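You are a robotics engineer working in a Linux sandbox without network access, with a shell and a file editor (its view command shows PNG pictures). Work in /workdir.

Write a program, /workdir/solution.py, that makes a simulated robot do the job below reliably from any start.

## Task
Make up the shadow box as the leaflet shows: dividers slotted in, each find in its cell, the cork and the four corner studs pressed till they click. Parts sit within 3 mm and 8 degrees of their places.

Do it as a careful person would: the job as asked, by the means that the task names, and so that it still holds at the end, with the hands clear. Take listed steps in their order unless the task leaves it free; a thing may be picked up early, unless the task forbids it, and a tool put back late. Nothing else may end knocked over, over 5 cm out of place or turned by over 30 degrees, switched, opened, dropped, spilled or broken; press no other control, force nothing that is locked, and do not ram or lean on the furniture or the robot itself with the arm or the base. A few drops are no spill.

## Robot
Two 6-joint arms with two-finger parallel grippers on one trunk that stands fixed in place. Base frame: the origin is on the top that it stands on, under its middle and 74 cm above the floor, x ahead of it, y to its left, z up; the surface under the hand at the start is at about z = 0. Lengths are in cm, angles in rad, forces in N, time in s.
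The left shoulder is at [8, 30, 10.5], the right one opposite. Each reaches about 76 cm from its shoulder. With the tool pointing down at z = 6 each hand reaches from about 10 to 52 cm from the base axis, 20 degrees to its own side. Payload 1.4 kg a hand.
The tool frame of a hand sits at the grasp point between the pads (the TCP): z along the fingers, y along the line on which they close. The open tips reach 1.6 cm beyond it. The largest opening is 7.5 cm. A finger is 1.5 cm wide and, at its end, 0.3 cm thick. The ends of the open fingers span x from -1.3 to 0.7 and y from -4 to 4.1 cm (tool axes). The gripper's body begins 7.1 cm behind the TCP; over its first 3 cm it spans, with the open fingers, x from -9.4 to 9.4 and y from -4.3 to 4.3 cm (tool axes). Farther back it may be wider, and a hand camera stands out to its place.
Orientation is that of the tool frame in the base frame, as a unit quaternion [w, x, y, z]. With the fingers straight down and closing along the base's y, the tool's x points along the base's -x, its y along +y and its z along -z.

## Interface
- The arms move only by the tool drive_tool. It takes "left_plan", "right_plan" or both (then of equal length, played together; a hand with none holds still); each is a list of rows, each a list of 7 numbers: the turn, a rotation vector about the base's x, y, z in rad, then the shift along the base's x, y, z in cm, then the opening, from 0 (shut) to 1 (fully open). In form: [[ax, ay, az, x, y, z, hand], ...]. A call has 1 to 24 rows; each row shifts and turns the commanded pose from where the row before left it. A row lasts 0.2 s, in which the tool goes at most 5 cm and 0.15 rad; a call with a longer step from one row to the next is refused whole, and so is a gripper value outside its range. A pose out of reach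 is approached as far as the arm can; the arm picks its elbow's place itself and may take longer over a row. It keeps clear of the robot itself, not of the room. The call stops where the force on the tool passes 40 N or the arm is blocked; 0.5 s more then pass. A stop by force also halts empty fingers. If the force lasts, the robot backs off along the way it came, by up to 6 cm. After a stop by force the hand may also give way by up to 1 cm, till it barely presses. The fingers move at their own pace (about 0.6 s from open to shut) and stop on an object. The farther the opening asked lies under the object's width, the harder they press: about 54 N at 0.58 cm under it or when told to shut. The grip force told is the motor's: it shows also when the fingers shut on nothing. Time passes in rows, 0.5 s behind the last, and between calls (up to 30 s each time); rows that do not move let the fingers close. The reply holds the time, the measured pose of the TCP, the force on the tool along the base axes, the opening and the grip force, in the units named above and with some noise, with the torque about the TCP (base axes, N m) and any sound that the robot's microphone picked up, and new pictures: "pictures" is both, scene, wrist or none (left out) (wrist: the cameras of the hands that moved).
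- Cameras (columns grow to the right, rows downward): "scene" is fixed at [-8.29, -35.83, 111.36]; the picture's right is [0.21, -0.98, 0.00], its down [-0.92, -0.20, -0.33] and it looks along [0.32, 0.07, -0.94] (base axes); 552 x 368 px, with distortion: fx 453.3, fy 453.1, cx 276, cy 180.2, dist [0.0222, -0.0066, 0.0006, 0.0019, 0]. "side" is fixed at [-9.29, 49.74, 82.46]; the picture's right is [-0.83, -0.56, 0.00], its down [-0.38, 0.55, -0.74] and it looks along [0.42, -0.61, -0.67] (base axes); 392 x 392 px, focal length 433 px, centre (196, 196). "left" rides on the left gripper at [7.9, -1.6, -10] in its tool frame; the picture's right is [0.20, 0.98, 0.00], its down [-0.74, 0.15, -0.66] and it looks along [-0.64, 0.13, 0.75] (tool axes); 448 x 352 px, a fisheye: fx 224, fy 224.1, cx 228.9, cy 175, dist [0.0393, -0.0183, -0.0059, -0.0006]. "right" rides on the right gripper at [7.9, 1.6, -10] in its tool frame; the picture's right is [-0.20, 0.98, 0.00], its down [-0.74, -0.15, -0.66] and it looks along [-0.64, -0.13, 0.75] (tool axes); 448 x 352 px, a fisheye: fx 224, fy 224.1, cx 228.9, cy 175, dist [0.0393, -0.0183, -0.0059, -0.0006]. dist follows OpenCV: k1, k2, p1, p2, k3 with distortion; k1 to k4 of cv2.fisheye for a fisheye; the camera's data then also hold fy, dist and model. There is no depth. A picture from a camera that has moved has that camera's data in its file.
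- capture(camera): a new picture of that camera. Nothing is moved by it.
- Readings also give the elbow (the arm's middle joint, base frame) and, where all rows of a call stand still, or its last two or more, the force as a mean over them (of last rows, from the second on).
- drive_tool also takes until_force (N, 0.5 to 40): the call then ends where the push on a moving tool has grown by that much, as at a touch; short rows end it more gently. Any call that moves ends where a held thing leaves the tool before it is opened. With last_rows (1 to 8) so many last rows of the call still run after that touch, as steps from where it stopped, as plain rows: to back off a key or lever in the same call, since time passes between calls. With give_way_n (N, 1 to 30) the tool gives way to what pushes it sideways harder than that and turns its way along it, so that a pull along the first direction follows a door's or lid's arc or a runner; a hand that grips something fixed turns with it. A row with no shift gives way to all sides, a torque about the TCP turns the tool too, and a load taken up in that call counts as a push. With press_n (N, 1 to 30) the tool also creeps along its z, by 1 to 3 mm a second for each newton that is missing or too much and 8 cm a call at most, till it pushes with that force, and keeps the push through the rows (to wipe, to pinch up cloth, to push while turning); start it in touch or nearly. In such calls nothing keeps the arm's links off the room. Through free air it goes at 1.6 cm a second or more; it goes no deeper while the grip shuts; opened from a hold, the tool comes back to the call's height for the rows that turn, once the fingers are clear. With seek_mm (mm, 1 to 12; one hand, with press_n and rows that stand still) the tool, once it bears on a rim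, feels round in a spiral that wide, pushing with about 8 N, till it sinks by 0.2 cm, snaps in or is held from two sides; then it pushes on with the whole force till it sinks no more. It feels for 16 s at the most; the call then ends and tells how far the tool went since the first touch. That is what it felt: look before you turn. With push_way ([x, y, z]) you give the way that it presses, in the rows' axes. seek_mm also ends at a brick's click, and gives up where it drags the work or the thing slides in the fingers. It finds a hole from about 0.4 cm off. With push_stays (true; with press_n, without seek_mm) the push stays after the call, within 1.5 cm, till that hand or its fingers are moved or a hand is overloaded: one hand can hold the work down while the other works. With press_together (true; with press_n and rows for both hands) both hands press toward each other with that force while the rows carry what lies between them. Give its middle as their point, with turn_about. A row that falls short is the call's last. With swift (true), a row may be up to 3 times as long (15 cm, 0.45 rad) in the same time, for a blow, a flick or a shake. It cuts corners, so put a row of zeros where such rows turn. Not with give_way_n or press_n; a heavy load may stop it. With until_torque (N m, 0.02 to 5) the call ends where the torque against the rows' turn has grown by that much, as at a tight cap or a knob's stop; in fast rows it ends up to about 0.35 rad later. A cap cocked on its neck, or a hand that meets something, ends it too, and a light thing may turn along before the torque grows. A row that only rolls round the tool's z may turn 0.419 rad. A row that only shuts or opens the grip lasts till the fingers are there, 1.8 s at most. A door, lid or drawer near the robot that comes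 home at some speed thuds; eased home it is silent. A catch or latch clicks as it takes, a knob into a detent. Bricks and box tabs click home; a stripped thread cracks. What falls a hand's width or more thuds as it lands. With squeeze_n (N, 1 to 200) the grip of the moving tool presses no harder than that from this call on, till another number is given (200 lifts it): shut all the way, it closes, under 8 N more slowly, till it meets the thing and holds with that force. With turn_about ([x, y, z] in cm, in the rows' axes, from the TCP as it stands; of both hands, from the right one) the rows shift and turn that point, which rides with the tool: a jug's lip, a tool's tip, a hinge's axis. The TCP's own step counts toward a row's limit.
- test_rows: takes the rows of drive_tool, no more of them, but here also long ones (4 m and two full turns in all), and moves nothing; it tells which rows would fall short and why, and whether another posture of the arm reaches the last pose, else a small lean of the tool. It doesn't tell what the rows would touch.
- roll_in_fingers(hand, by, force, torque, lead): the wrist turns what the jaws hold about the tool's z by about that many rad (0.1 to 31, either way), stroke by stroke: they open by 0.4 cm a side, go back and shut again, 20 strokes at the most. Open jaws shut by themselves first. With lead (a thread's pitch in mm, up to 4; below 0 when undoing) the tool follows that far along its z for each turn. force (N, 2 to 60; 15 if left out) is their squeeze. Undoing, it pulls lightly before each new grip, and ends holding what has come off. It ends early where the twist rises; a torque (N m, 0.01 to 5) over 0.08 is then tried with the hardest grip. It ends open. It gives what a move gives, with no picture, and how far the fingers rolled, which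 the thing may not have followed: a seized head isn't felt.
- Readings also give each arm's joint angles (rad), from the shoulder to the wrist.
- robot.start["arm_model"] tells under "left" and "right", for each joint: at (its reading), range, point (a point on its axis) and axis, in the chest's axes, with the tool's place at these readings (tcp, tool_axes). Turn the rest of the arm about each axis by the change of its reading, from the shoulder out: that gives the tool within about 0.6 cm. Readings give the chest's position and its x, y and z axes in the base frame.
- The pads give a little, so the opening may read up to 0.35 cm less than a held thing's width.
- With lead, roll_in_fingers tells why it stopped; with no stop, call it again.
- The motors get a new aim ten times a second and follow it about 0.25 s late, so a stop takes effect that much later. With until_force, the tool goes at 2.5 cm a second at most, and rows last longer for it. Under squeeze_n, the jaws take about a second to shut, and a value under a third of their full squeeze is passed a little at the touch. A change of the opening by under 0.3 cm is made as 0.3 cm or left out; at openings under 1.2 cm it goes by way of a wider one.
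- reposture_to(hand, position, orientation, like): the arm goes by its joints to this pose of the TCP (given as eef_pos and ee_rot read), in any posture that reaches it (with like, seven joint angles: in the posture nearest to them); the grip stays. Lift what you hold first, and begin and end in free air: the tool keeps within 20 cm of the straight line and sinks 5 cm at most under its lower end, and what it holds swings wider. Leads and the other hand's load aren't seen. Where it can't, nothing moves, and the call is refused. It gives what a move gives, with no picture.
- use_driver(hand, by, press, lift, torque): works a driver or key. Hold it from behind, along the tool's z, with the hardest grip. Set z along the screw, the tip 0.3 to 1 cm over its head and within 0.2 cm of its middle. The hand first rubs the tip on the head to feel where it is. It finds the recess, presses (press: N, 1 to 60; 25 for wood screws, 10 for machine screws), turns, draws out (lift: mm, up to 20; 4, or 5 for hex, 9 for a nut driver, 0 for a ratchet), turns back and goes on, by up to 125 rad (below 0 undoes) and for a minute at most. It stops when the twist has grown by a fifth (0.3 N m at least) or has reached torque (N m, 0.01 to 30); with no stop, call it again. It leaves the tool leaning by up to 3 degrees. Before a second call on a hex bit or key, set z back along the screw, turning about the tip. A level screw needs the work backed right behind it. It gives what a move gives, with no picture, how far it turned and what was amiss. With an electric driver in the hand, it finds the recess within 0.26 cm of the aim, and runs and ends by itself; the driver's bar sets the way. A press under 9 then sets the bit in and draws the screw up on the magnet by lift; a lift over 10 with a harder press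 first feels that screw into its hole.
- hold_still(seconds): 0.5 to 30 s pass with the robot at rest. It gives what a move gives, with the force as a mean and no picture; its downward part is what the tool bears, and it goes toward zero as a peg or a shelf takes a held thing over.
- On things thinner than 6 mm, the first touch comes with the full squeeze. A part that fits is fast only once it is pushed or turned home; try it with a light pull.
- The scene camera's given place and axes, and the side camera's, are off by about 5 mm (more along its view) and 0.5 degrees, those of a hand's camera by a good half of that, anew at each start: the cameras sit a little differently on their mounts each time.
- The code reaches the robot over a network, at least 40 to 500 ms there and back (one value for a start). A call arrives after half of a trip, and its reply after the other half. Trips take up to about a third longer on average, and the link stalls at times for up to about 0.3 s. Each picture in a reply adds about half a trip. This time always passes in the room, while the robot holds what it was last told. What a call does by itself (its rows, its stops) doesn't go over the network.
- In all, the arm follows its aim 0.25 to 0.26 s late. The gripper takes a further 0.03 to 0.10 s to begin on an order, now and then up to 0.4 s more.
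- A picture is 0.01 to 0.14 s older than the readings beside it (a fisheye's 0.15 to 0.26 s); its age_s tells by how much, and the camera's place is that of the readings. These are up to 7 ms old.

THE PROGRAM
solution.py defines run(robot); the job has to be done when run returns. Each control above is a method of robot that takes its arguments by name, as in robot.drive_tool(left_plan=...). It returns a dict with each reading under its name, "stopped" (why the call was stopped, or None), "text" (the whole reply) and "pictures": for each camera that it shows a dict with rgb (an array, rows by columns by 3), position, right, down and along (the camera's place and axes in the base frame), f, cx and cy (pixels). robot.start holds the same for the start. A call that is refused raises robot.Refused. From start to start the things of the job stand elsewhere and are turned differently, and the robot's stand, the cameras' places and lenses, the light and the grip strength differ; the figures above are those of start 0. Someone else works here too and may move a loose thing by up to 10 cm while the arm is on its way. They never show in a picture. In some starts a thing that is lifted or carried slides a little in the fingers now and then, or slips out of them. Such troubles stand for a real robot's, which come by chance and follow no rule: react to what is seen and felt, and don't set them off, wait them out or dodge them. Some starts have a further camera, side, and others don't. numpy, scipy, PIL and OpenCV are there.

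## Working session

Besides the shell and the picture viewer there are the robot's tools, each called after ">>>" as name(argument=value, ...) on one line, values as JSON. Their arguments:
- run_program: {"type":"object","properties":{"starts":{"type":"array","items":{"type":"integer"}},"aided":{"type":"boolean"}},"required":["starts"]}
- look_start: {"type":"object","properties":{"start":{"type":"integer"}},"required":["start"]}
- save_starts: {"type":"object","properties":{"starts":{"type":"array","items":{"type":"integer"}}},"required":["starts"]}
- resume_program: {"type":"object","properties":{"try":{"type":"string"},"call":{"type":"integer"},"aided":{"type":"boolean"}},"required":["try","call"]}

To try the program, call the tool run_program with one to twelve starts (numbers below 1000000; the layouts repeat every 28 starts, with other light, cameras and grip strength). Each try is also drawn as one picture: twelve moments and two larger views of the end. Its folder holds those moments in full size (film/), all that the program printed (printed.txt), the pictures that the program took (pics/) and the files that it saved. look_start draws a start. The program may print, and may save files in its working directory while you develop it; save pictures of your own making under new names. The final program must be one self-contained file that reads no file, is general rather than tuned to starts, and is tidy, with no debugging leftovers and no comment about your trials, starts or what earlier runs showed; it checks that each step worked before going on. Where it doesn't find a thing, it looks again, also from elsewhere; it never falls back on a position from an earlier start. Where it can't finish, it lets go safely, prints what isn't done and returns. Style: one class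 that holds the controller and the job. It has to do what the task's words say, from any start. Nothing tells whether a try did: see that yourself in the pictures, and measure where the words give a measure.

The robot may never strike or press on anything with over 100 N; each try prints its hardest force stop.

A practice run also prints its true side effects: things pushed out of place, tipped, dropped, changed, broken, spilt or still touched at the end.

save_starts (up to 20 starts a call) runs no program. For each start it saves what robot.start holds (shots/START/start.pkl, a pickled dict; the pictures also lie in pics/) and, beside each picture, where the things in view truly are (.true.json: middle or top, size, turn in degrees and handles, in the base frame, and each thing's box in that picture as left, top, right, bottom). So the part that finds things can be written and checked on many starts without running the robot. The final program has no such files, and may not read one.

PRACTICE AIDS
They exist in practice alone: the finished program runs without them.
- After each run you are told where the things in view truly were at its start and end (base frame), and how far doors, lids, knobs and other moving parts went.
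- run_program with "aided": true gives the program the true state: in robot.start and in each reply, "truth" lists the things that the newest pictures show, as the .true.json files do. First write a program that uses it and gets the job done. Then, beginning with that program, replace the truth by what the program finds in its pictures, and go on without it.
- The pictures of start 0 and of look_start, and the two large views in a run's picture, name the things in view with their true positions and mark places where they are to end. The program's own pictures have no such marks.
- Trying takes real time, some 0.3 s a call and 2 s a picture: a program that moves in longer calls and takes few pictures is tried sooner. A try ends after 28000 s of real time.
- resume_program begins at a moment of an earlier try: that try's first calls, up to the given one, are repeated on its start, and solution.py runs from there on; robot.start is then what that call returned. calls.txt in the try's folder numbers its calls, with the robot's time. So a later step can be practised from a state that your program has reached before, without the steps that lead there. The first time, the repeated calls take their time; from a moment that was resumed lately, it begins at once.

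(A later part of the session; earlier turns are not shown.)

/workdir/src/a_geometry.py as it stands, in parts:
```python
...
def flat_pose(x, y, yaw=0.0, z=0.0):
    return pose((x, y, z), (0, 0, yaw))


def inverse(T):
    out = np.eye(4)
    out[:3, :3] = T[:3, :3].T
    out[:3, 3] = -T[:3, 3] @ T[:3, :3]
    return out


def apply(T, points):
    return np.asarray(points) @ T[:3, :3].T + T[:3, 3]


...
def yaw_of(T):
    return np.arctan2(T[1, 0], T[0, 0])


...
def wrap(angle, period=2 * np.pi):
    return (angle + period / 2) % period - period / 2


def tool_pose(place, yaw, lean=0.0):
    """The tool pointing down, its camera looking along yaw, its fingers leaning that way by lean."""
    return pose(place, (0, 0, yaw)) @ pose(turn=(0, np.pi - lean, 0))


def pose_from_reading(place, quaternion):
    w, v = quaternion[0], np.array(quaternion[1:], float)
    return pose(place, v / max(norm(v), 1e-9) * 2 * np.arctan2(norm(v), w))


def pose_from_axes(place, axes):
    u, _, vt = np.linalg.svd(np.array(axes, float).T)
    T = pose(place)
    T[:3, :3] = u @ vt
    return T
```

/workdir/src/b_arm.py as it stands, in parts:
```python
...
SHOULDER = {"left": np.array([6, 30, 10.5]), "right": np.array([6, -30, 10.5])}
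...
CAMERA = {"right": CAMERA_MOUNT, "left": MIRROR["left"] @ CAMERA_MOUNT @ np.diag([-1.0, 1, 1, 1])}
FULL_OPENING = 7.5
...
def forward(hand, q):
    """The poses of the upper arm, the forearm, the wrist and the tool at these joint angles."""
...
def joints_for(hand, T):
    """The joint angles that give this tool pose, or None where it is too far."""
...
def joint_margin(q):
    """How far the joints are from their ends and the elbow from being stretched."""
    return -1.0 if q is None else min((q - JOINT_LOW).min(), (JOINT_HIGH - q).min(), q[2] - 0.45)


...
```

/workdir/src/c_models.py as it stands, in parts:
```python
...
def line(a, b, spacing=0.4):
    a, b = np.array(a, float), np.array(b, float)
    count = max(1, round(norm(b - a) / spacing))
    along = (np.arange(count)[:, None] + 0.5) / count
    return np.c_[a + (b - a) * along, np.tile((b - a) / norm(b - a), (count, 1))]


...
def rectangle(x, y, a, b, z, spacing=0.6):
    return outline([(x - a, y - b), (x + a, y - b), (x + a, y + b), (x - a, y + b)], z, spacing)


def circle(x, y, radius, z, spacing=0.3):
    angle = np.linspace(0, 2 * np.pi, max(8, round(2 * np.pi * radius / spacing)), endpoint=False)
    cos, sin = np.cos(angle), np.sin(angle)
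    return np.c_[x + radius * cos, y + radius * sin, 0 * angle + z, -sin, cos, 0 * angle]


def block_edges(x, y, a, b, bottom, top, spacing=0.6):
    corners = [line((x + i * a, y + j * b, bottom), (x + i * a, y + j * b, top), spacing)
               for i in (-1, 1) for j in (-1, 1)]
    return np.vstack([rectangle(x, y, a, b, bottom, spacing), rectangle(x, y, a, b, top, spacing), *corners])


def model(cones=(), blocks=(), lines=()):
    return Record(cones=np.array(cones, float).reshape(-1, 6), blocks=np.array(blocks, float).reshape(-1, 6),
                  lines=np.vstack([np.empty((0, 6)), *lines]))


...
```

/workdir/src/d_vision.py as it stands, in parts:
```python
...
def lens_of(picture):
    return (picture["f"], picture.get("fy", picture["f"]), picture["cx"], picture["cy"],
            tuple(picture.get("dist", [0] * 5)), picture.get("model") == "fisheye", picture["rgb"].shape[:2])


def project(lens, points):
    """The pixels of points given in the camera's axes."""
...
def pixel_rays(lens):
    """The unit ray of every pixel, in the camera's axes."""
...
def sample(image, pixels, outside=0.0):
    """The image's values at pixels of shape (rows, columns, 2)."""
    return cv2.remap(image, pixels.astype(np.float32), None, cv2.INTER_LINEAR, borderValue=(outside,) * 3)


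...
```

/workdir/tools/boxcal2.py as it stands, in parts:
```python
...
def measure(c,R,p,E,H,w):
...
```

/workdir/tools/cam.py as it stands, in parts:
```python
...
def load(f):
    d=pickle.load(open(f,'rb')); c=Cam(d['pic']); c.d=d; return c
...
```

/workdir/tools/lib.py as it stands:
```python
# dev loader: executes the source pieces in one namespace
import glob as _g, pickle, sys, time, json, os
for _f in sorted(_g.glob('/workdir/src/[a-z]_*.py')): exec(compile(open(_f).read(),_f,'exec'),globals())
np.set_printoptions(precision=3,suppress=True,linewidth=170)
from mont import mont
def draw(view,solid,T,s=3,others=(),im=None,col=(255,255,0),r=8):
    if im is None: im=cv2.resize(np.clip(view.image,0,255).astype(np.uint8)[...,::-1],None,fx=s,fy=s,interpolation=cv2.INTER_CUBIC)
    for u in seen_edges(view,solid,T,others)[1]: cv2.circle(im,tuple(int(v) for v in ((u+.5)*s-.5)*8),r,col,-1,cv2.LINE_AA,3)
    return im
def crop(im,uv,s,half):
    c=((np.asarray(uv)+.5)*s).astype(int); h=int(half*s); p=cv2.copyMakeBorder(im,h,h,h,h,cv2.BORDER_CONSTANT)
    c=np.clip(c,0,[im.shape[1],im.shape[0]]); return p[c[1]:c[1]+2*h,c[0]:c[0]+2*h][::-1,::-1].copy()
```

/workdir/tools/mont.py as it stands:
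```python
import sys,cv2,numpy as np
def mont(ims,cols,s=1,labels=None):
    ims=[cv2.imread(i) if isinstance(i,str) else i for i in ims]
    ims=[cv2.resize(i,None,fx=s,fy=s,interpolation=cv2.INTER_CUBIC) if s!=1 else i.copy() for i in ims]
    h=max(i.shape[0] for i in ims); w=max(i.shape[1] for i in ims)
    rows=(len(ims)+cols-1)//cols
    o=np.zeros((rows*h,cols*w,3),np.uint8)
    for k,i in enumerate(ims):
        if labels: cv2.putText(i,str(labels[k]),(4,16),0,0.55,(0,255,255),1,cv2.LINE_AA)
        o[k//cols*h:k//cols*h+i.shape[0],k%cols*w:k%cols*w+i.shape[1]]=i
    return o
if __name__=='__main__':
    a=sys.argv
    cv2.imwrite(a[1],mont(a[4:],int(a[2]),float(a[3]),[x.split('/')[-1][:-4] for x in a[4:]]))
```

```bash
cd /workdir; cat > /tmp/f.py <<'E'
import sys; sys.path.insert(0,'/workdir/tools')
from lib import *
for yaw in (0,60,90):
  for lean in (10,0,-10,-20,-30):
    out=[]
    for r in (12,16,20,24,28,32,36,40):
        zs=[z for z in range(2,40) if joint_margin(joints_for('right',tool_pose((6+r,-30,z),yaw*DEG,lean*DEG)))>.05]
        out.append(f'r{r}:{max(zs) if zs else "-":>2}')
    print(yaw,lean,*out)
E
python /tmp/f.py
```

```text
0 10 r12:16 r16:18 r20:20 r24:20 r28:20 r32:19 r36:18 r40:16
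0 0 r12:14 r16:15 r20:16 r24:16 r28:16 r32:15 r36:13 r40:10
0 -10 r12:12 r16:13 r20:13 r24:12 r28:11 r32: 9 r36: 7 r40: 2
0 -20 r12:10 r16:10 r20:10 r24: 9 r28: 7 r32: 4 r36: - r40: -
0 -30 r12: 9 r16: 8 r20: 7 r24: 5 r28: - r32: - r36: - r40: -
60 10 r12:14 r16:16 r20:17 r24:18 r28:18 r32:18 r36:16 r40:14
60 0 r12:13 r16:15 r20:16 r24:16 r28:16 r32:15 r36:14 r40:11
60 -10 r12:12 r16:13 r20:14 r24:14 r28:14 r32:13 r36:11 r40: 8
60 -20 r12:11 r16:12 r20:12 r24:12 r28:11 r32:10 r36: 7 r40: 4
60 -30 r12:10 r16:10 r20:10 r24:10 r28: 8 r32: 6 r36: 3 r40: -
90 10 r12:12 r16:14 r20:15 r24:16 r28:16 r32:15 r36:14 r40:12
90 0 r12:12 r16:14 r20:15 r24:16 r28:16 r32:16 r36:15 r40:13
90 -10 r12:12 r16:14 r20:15 r24:16 r28:16 r32:16 r36:14 r40:13
90 -20 r12:11 r16:13 r20:15 r24:15 r28:16 r32:15 r36:14 r40:12
90 -30 r12:11 r16:12 r20:14 r24:14 r28:15 r32:14 r36:13 r40:11
```

```bash
cd /workdir/src && cat >> b_arm.py <<'E'
def finger_points(opening, sections):
    """Corners of both fingers in the tool's axes; a section is (z, back x, thickness)."""
    return np.array([[[(x, side * (opening / 2 + y), z) for x in (0.66, back) for y in (0, thickness)]
                      for z, back, thickness in sections] for side in (-1, 1)])


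FINGER_SECTIONS = [(1.6, -0.5, 0.27), (0.7, -1.25, 0.39), (-0.3, -2.1, 0.56), (-1.25, -3.0, 0.73), (-3.2, -4.7, 1.55),
                   (-5.3, -6.4, 2.45), (-7.2, -8.0, 2.45)]
# Spheres round the links: (index in forward(), x, y, z, radius).
LINK_SPHERES = np.array([(0, 0, 0, 9, 4.3), (0, 0, 0, 17, 4.3), (0, 0, 0, 26.4, 5), (1, -5, 0, 4, 4.5),
                         (1, -6, 0, 11, 3.8), (1, -6, 0, 18, 3.8), (2, 0, 0, 0, 4.2), (2, 0, 0, 7.4, 4.2),
                         (3, -4.4, 0, -12, 3.5), (3, 3.5, 0, -11.5, 1.5), (3, 9, 1.4, -11.3, 2.2), (3, 9, -1.4, -11.3, 2.2),
                         *[(3, x, y, -8.5, 2.2) for x in (-7.3, -1.3) for y in (-2.6, 2.6)]])
HAND_SPHERES = LINK_SPHERES[:, 0] >= 2
# The arms' feet and the mast: (x, y, z, radius).
FIXED_SPHERES = np.array([*[(6, y, z, 4.8) for y in (-30, 30) for z in (2, 6.5, 11)], (0, 0, 1, 5.8), (0, 0, 6, 5.2),
                          *[(0, 0, z, 3) for z in range(12, 64, 4)]])
PARKED = np.array([0, -0.35, 1.35, 0.5, np.pi / 2, 0])


def link_spheres(links):
    """The spheres round an arm whose links stand at these poses, as rows of (x, y, z, radius)."""
    frames = links[LINK_SPHERES[:, 0].astype(int)]
    return np.c_[np.einsum("nij,nj->ni", frames[:, :3, :3], LINK_SPHERES[:, 1:4]) + frames[:, :3, 3], LINK_SPHERES[:, 4]]


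E
cat > e_things.py <<'E'
# ------------------------------------------------------------------------------------------ the things

FLOOR, RIM = 0.66, 3.14
BOX_LENGTH, BOX_WIDTH, INNER_LENGTH, INNER_WIDTH = 12.9, 7.2, 11.8, 6.1  # all from the middle
CORNER_PINS = [(i * 12.35, j * 6.65) for i, j in ((-1, -1), (-1, 1), (1, 1), (1, -1))]


def cell(column, row):
    """The middle of a cell; columns count from the leaflet's left, row 1 is the far one and -1 the near one."""
    return (column - 1.5) * 6, row * 3.15


def box_model():
    cones, blocks, lines = [], [], []

    def post(place, radius, bottom, top, rounded=False):
        cones.append((*place, radius, radius, bottom, top - rounded * radius * 0.6))
        lines.extend([circle(*place, radius, bottom, 0.4), circle(*place, radius * (0.7 if rounded else 1), top, 0.4)])

    def block(place, a, b, bottom, top):
        blocks.append((*place, a, b, bottom, top))
        lines.append(block_edges(*blocks[-1]))

    for place in (cell(0, 1), cell(3, -1)):
        post(place, 0.28, FLOOR, 2.52, rounded=True)
    for place in (cell(0, -1), cell(3, 1)):
        post(place, 0.79, FLOOR, 2.13)
        post(place, 0.285, 2.13, 4.1, rounded=True)
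    post(cell(2, 1), 1.43, FLOOR, 1.29)
    lines.append(circle(*cell(2, 1), 1.06, 1.29, 0.4))
    post(cell(2, -1), 1.05, FLOOR, 1.56)
    post(cell(2, -1), 0.52, 1.56, 2.96, rounded=True)
    block(cell(1, 1), 0.79, 1.49, FLOOR, 2.31)
    block(cell(1, 1), 0.27, 0.77, 2.31, 2.78)
    block(cell(1, -1), 1.48, 2.59, FLOOR, 2.46)
    lines.append(rectangle(*cell(1, -1), 1.14, 2.26, 2.46))
    cones += [(*place, 0.17, 0.17, RIM, 3.7) for place in CORNER_PINS]
    lines.append(rectangle(0, 0, BOX_LENGTH, BOX_WIDTH, RIM))
    for side in (-1, 1):
        blocks += [(side * 12.35, 0, 0.55, BOX_WIDTH, 0, RIM), (0, side * 6.65, BOX_LENGTH, 0.55, 0, RIM)]
        for x in (-9, -3, 3, 9):
            lines += [rectangle(x * 1.004, side * 3.19, 2.68, 2.87, FLOOR, 0.75),
                      line((x - 2.5, side * INNER_WIDTH, RIM), (x + 2.5, side * INNER_WIDTH, RIM), 0.6)]
        for other in (-1, 1):
            x, y = side * INNER_LENGTH, side * INNER_WIDTH
            lines += [line((x, other * 0.5, RIM), (x, other * 5.8, RIM), 0.6),
                      line((x, other * 0.23, 1), (x, other * 0.23, RIM), 0.7)]
            lines += [line((slot + other * 0.23, y, 1), (slot + other * 0.23, y, RIM), 0.7) for slot in (-6, 0, 6)]
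    return model(cones, blocks, lines)


def open_fingers_model():
    """The outline of the fully open fingers as a hand's camera sees them, in the tool's axes."""
    lines = []
    for side in (-1, 1):
        outer, knee, shoulder, back, middle, root, tip, tip_end = (
            (x, side * (FULL_OPENING / 2 + y), z) for x, y, z in
            ((0.63, 0.298, 1.3), (0.66, 0.731, -1.25), (0.678, 2.192, -4.8), (-0.504, -0.018, 1.5),
             (-3.264, 0.097, -1.6), (-5.355, 0.249, -4), (0.522, 0, 1.6), (0.522, 0.12, 1.6)))
        lines += [line(outer, knee, 0.3), line(knee, shoulder), line(back, middle), line(middle, root, 0.7),
                  line(tip, tip_end, 0.04)]
    return model(lines=lines)


BOX = box_model()
OPEN_FINGERS = open_fingers_model()
LEAFLET_WIDTH, LEAFLET_HEIGHT, LEAFLET_LEAN = 21.0, 28.0, 30 * DEG  # half the width; the height along its slope


def leaflet_gap(points):
    """The distance of points from the leaflet and its stand; its foot lies along y and it leans toward x."""
    x, y, z = points.T
    sin, cos = np.sin(LEAFLET_LEAN), np.cos(LEAFLET_LEAN)
    gaps = np.stack([np.maximum(z * sin - x * cos, x - 22), abs(y) - LEAFLET_WIDTH, z - LEAFLET_HEIGHT * cos])
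    return norm(np.maximum(gaps, 0), axis=0) + np.minimum(gaps.max(0), 0)


E
cat > f_search.py <<'E'
# ------------------------------------------------------------------------------------ finding things

WARMTH, GREEN, LIGHT = range(3)
GRID = np.stack(np.meshgrid(np.arange(-25.0, 86), np.arange(-90.0, 91), indexing="ij"), -1)


def colours(image):
    """Warmth, greenness and lightness of each pixel; warmth and lightness are counted from the table's."""
    red, green, blue = cv2.split(np.log(cv2.GaussianBlur(image, (0, 0), 0.7) + 4))
    tones = np.dstack([red - blue, green - (red + blue) / 2, (red + green + blue) / 3])
    table = (abs(tones[..., GREEN] - 0.14) < 0.04) & (tones[..., LIGHT] > 3.9) & (abs(tones[..., WARMTH] - 0.2) < 0.45)
    return tones - (np.median(tones[table], 0) if table.sum() > 500 else (0.15, 0, 4.9)) * np.array([1, 0, 1], np.float32)


def table_likeness(tones):
    """From -1 on other things to 1 on the green table."""
    return np.clip(np.minimum((tones[..., GREEN] - 0.085) / 0.025, (0.3 - abs(tones[..., WARMTH])) / 0.08), -1, 1)


def top_view(views, measure, z, grid=GRID, steepest=0.25):
    """A measure of the pixels' colours, laid on the level plane at height z and averaged over the views."""
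    total, weights = np.zeros(grid.shape[:2]), np.zeros(grid.shape[:2])
    for view in views:
        points = np.dstack([grid, np.full(grid.shape[:2], z)])
        local = apply(inverse(view.camera), points)
        pixels = project(view.lens, local)
        slope = (view.camera[2, 3] - z) / norm(local, axis=2)
        weight = (sample(view.clear, pixels) > 200) * (slope > steepest) * slope ** 2
        total += weight * measure(sample(view.tones, pixels))
        weights += weight
    return total / (weights + 0.03)


def best_match(layers, yaws, allowed=1.0, grid=GRID):
    """The flat pose at which a pattern scores highest, and that score.

    A layer is (top view, points, weight); its score is the weight times the view's mean under the points.
    """
    spacing = grid[1, 0, 0] - grid[0, 0, 0]
    half = int(max(norm(points, axis=1).max() for _, points, _ in layers) / spacing) + 1
    best = (-np.inf, None)
    for yaw in yaws:
        score = 0
        for picture, points, weight in layers:
            kernel = np.zeros((2 * half + 1,) * 2, np.float32)
            cells = np.round(points @ flat_pose(0, 0, yaw)[:2, :2].T / spacing).astype(int) + half
            np.add.at(kernel, tuple(cells.T), weight / len(points))
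            score = score + cv2.filter2D(picture.astype(np.float32), -1, kernel, borderType=cv2.BORDER_CONSTANT)
        score = np.where(allowed, score, -np.inf)
        place = np.unravel_index(score.argmax(), score.shape)
        if score[place] > best[0]:
            best = (score[place], flat_pose(*grid[place], yaw))
    return best[1], best[0]


def ring(a, b, margins):
    return np.vstack([rectangle(0, 0, a + margin, b + margin, 0, 1)[:, :2] for margin in margins])


def find_leaflet(views):
    """The leaflet's foot: a leaning sheet that hides the table, with table in front of it and beside it."""
    across = np.arange(-LEAFLET_WIDTH + 0.7, LEAFLET_WIDTH, 1.4)
    beside = np.array([side * (LEAFLET_WIDTH + gap) for side in (-1, 1) for gap in (0.7, 1.7, 2.7)])
    front = np.array([(x, y) for x in (-0.7, -1.7, -2.7) for y in across])
    layers = [(top_view(views, table_likeness, 0), front, 2.0)]
    for z in (0.8, 2.5, 6, 11, 17):
        picture, x = top_view(views, table_likeness, z, steepest=0.1), z * np.tan(LEAFLET_LEAN)
        inside = np.r_[across, across[:2], across[-2:]]
        layers += [(picture, np.c_[0 * inside + x, inside], -1.0), (picture, np.c_[0 * beside + x, beside], 0.4)]
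    return best_match(layers, np.arange(-75, 76, 3) * DEG, norm(GRID, axis=2) > 20)


def find_box(views, allowed=True):
    """The box up to a half turn: a dark rim round light cells, with table all round it."""
    cells = np.array([np.add(cell(column, row), (i, j)) for column in range(4) for row in (-1, 1)
                      for i in (-1.5, 0, 1.5) for j in (-1.5, 0, 1.5)])
    light = top_view(views, lambda tones: np.clip(tones[..., LIGHT] + 0.25, -0.4, 0.4), 2)
    low, high = (top_view(views, table_likeness, z) for z in (0, RIM))
    around, rim = ring(BOX_LENGTH, BOX_WIDTH, (0.6, 1.6)), ring(BOX_LENGTH, BOX_WIDTH, (-0.6,))
    layers = [(low, around, 1.0), (high, around, 1.0), (low, rim, -1.0), (high, rim, -1.0), (high, cells, -0.5),
              (light, cells, 2.0), (light, rim, -2.0)]
    return best_match(layers, np.arange(0, 180, 4) * DEG, allowed)


def table_edge(views):
    """The convex outline of the table as far as it was seen, as rows of (normal, distance)."""
    seen = (top_view(views, table_likeness, 0, steepest=0.4) > 0.3).astype(np.uint8)
    seen = cv2.morphologyEx(seen, cv2.MORPH_OPEN, np.ones((5, 5), np.uint8))
    feet = [SHOULDER[hand][:2] + (x, y) for hand in HANDS for x in (-24, 10) for y in (-8, 8)]
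    corners = cv2.convexHull(np.vstack([GRID[seen > 0], feet]).astype(np.float32))[:, 0]
    sides = np.roll(corners, -1, 0) - corners
    normals = sides[:, ::-1] * (1, -1) / norm(sides, axis=1, keepdims=True)
    return np.c_[normals, (normals * corners).sum(1)]


def clear_pixels(lens, camera, spheres, gripper=None):
    """Where a picture isn't taken up by the robot. The gripper is its pose in the camera's axes and its opening."""
    rays = pixel_rays(lens)
    centres = apply(inverse(camera), spheres[:, :3])
    distances = norm(centres, axis=1)
    limits = np.sqrt(np.maximum(distances ** 2 - spheres[:, 3] ** 2, 1))
    coarse = (rays[::2, ::2] @ centres.T.astype(np.float32) < limits).all(2).astype(np.uint8) * 255
    clear = cv2.resize(coarse, rays.shape[1::-1], interpolation=cv2.INTER_NEAREST)
    if gripper:
        where, opening = gripper
        clear[rays[..., 2] < 0.51] = 0
        pieces = [finger[i:i + 2].reshape(-1, 3) for finger in finger_points(opening, FINGER_SECTIONS)
                  for i in range(len(finger) - 1)]
        pieces += [[(x, y + dy, z) for x in (0.8, -9) for dy in (0, 2) for z in (-6, -11)] for y in range(-5, 5, 2)]
        for piece in pieces:
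            cv2.fillConvexPoly(clear, cv2.convexHull(project(lens, apply(where, piece)).round().astype(np.int32)), 0)
    return cv2.erode(clear, np.ones((5, 5), np.uint8), borderValue=0)


def estimate(mean, covariance, clues, start):
    """The state and its covariance that best explain the clues, each a (residual function, information)."""
    state, prior = start, np.linalg.inv(covariance)
    for _ in range(3):
        normal, pull = prior.copy(), prior @ (mean - state)
        for residual, information in clues:
            miss, J = linearised(residual, state)
            weighted = J.T @ information / (1 + miss @ information @ miss / (16 * len(miss)))
            normal += weighted @ J
            pull -= weighted @ miss
        state = state + np.linalg.solve(normal, pull)
    return state, np.linalg.inv(normal)


def linearised(function, state):
    value = function(state)
    return value, np.array([function(state + step) - value for step in np.eye(len(state)) * 5e-4]).T / 5e-4


E
cd /workdir; cat > /tmp/f.py <<'E'
import sys; sys.path.insert(0,'/workdir/tools')
from lib import *
ims=[]
for s in range(28):
    d=pickle.load(open(f'shots/{s}/start.pkl','rb')); views=[]; t0=time.time()
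    th=json.load(open(f'shots/{s}/pics/000_scene.true.json'))['things'][0]
    L={h:forward(h,joints_for(h,pose_from_reading(d[h+'_eef_pos'],d[h+'_ee_rot']))) for h in HANDS}
    for n,p in d['pictures'].items():
        C=pose_from_axes(p['position'],[p['right'],p['down'],p['along']]); im=p['rgb'].astype(np.float32); lens=lens_of(p)
        sp=np.vstack([FIXED_SPHERES]+[link_spheres(L[h])[~HAND_SPHERES if h==n else slice(None)] for h in HANDS])
        views.append(Record(image=im,lens=lens,camera=C,tones=colours(im),clear=clear_pixels(lens,C,sp,(inverse(CAMERA[n]),7.5) if n in HANDS else None),n=n))
    if s%2: views=[v for v in views if v.n!='side']
    t1=time.time(); Lf,sc=find_leaflet(views); t2=time.time(); B,sb=find_box(views); t3=time.time(); E=table_edge(views)
    print(s,Lf[:2,3],round(yaw_of(Lf)/DEG),round(sc,1),'box',B[:2,3]-th['centre'][:2],round(wrap(yaw_of(B)/DEG-th['yaw'],180)),round(sb,1),'t',np.diff([t0,t1,t2,t3,time.time()]).round(1))
    v=views[0]; im=v.image.astype(np.uint8)[...,::-1].copy(); im[v.clear==0]//=2
    x,z=LEAFLET_HEIGHT*np.sin(LEAFLET_LEAN),LEAFLET_HEIGHT*np.cos(LEAFLET_LEAN); W=LEAFLET_WIDTH
    cv2.polylines(im,[project(v.lens,apply(inverse(v.camera)@Lf,[(0,-W,0),(0,W,0),(x,W,z),(x,-W,z)])).astype(np.int32)],1,(0,0,255),1)
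    g=((GRID@E[:,:2].T-E[:,2]).max(2)); P=GRID[abs(g)<.5]
    for u in project(v.lens,apply(inverse(v.camera),np.c_[P,0*P[:,0]])): cv2.circle(im,tuple(np.clip(u,-9,999).astype(int).tolist()),1,(255,255,0),-1)
    if s in(0,3,9,10,12,14,17,18,20,21,25,27): ims.append(im)
cv2.imwrite('v/a.png',mont(ims,4,.8))
E
python /tmp/f.py
```

```text
0 [ 44. -13.] 0 7.1 box [0.1 1.5] 0 3.5 t [0.6 1.2 0.6 0. ]
1 [ 49. -11.] -3 6.6 box [-0.8 -1.1] 0 3.4 t [0.4 0.9 0.5 0. ]
2 [50. 11.] 3 7.0 box [0.3 0.5] 0 4.1 t [0.2 1.2 0.6 0. ]
3 [47. 21.] -6 7.8 box [0.4 0.1] -2 4.0 t [0.2 1.2 0.6 0. ]
4 [ 40. -15.] 0 6.8 box [-0.3 -0.9] 0 3.3 t [0.3 1.2 0.6 0. ]
5 [49. -6.] 3 7.1 box [ 0.8 -0.8] -2 3.9 t [0.3 1.2 0.6 0. ]
6 [47. 17.] 0 6.6 box [-0.7  0.2] -1 4.1 t [0.2 1.2 0.6 0. ]
7 [ 50. -30.] -3 7.4 box [0. 1.] -2 3.3 t [0.3 1.1 0.6 0. ]
8 [ 48. -17.] 0 7.0 box [0. 0.] 2 3.9 t [0.3 1.2 0.6 0. ]
9 [49. 12.] 3 5.2 box [ 0.1 -2. ] 5 2.1 t [0.2 1.1 0.5 0. ]
10 [48.  8.] -6 5.9 box [ 0.2 -1. ] 0 3.2 t [0.3 0.8 0.4 0. ]
11 [50.  0.] -6 7.3 box [-1.  -0.1] -2 3.1 t [0.3 1.2 0.6 0. ]
12 [ 47. -18.] 0 6.4 box [ 0.5 -1.2] -2 3.6 t [0.2 1.3 0.6 0. ]
13 [46. -5.] 0 6.7 box [-0.8 -1.5] 2 3.3 t [0.2 1.2 0.6 0. ]
14 [ 49. -14.] -12 7.5 box [ 0.4 -0.3] -1 3.8 t [0.3 1.2 0.6 0. ]
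15 [48. 26.] 0 7.4 box [ 0.5 -0.6] 1 3.4 t [0.3 1.2 0.6 0. ]
16 [49. -4.] 0 7.2 box [0.6 0.5] 2 3.6 t [0.4 1.2 0.6 0. ]
17 [50.  5.] 3 5.2 box [0.3 0.4] 1 2.5 t [0.3 1.2 0.6 0. ]
18 [48. -4.] 6 5.8 box [0. 0.] 2 2.8 t [0.3 1.2 0.6 0. ]
19 [50. 16.] 6 5.4 box [0. 0.] -2 2.7 t [0.2 1.2 0.6 0. ]
20 [ 47. -14.] -3 7.0 box [ 1.3 -0.6] -2 3.9 t [0.3 1.2 0.6 0. ]
21 [52. 20.] 0 6.7 box [ 1.2 -0.3] 0 2.6 t [0.3 1.2 0.6 0. ]
22 [49. 16.] 3 6.3 box [ 1.2 -0.6] -1 3.8 t [0.3 1.2 0.6 0. ]
23 [47. -4.] 0 7.9 box [ 0. -1.] 2 4.2 t [0.3 1.2 0.6 0. ]
24 [48. 14.] 0 6.3 box [ 0.  -0.2] 1 3.7 t [0.3 1.2 0.6 0. ]
25 [50. -2.] 0 7.6 box [ 0.6 -0.4] 1 4.1 t [0.2 1.2 0.6 0. ]
26 [51. 16.] -6 6.5 box [1.  2.1] 1 3.8 t [0.2 1.2 0.6 0. ]
27 [43.  6.] 54 7.1 box [0.  0.3] 0 2.2 t [0.3 1.2 0.6 0. ]
```

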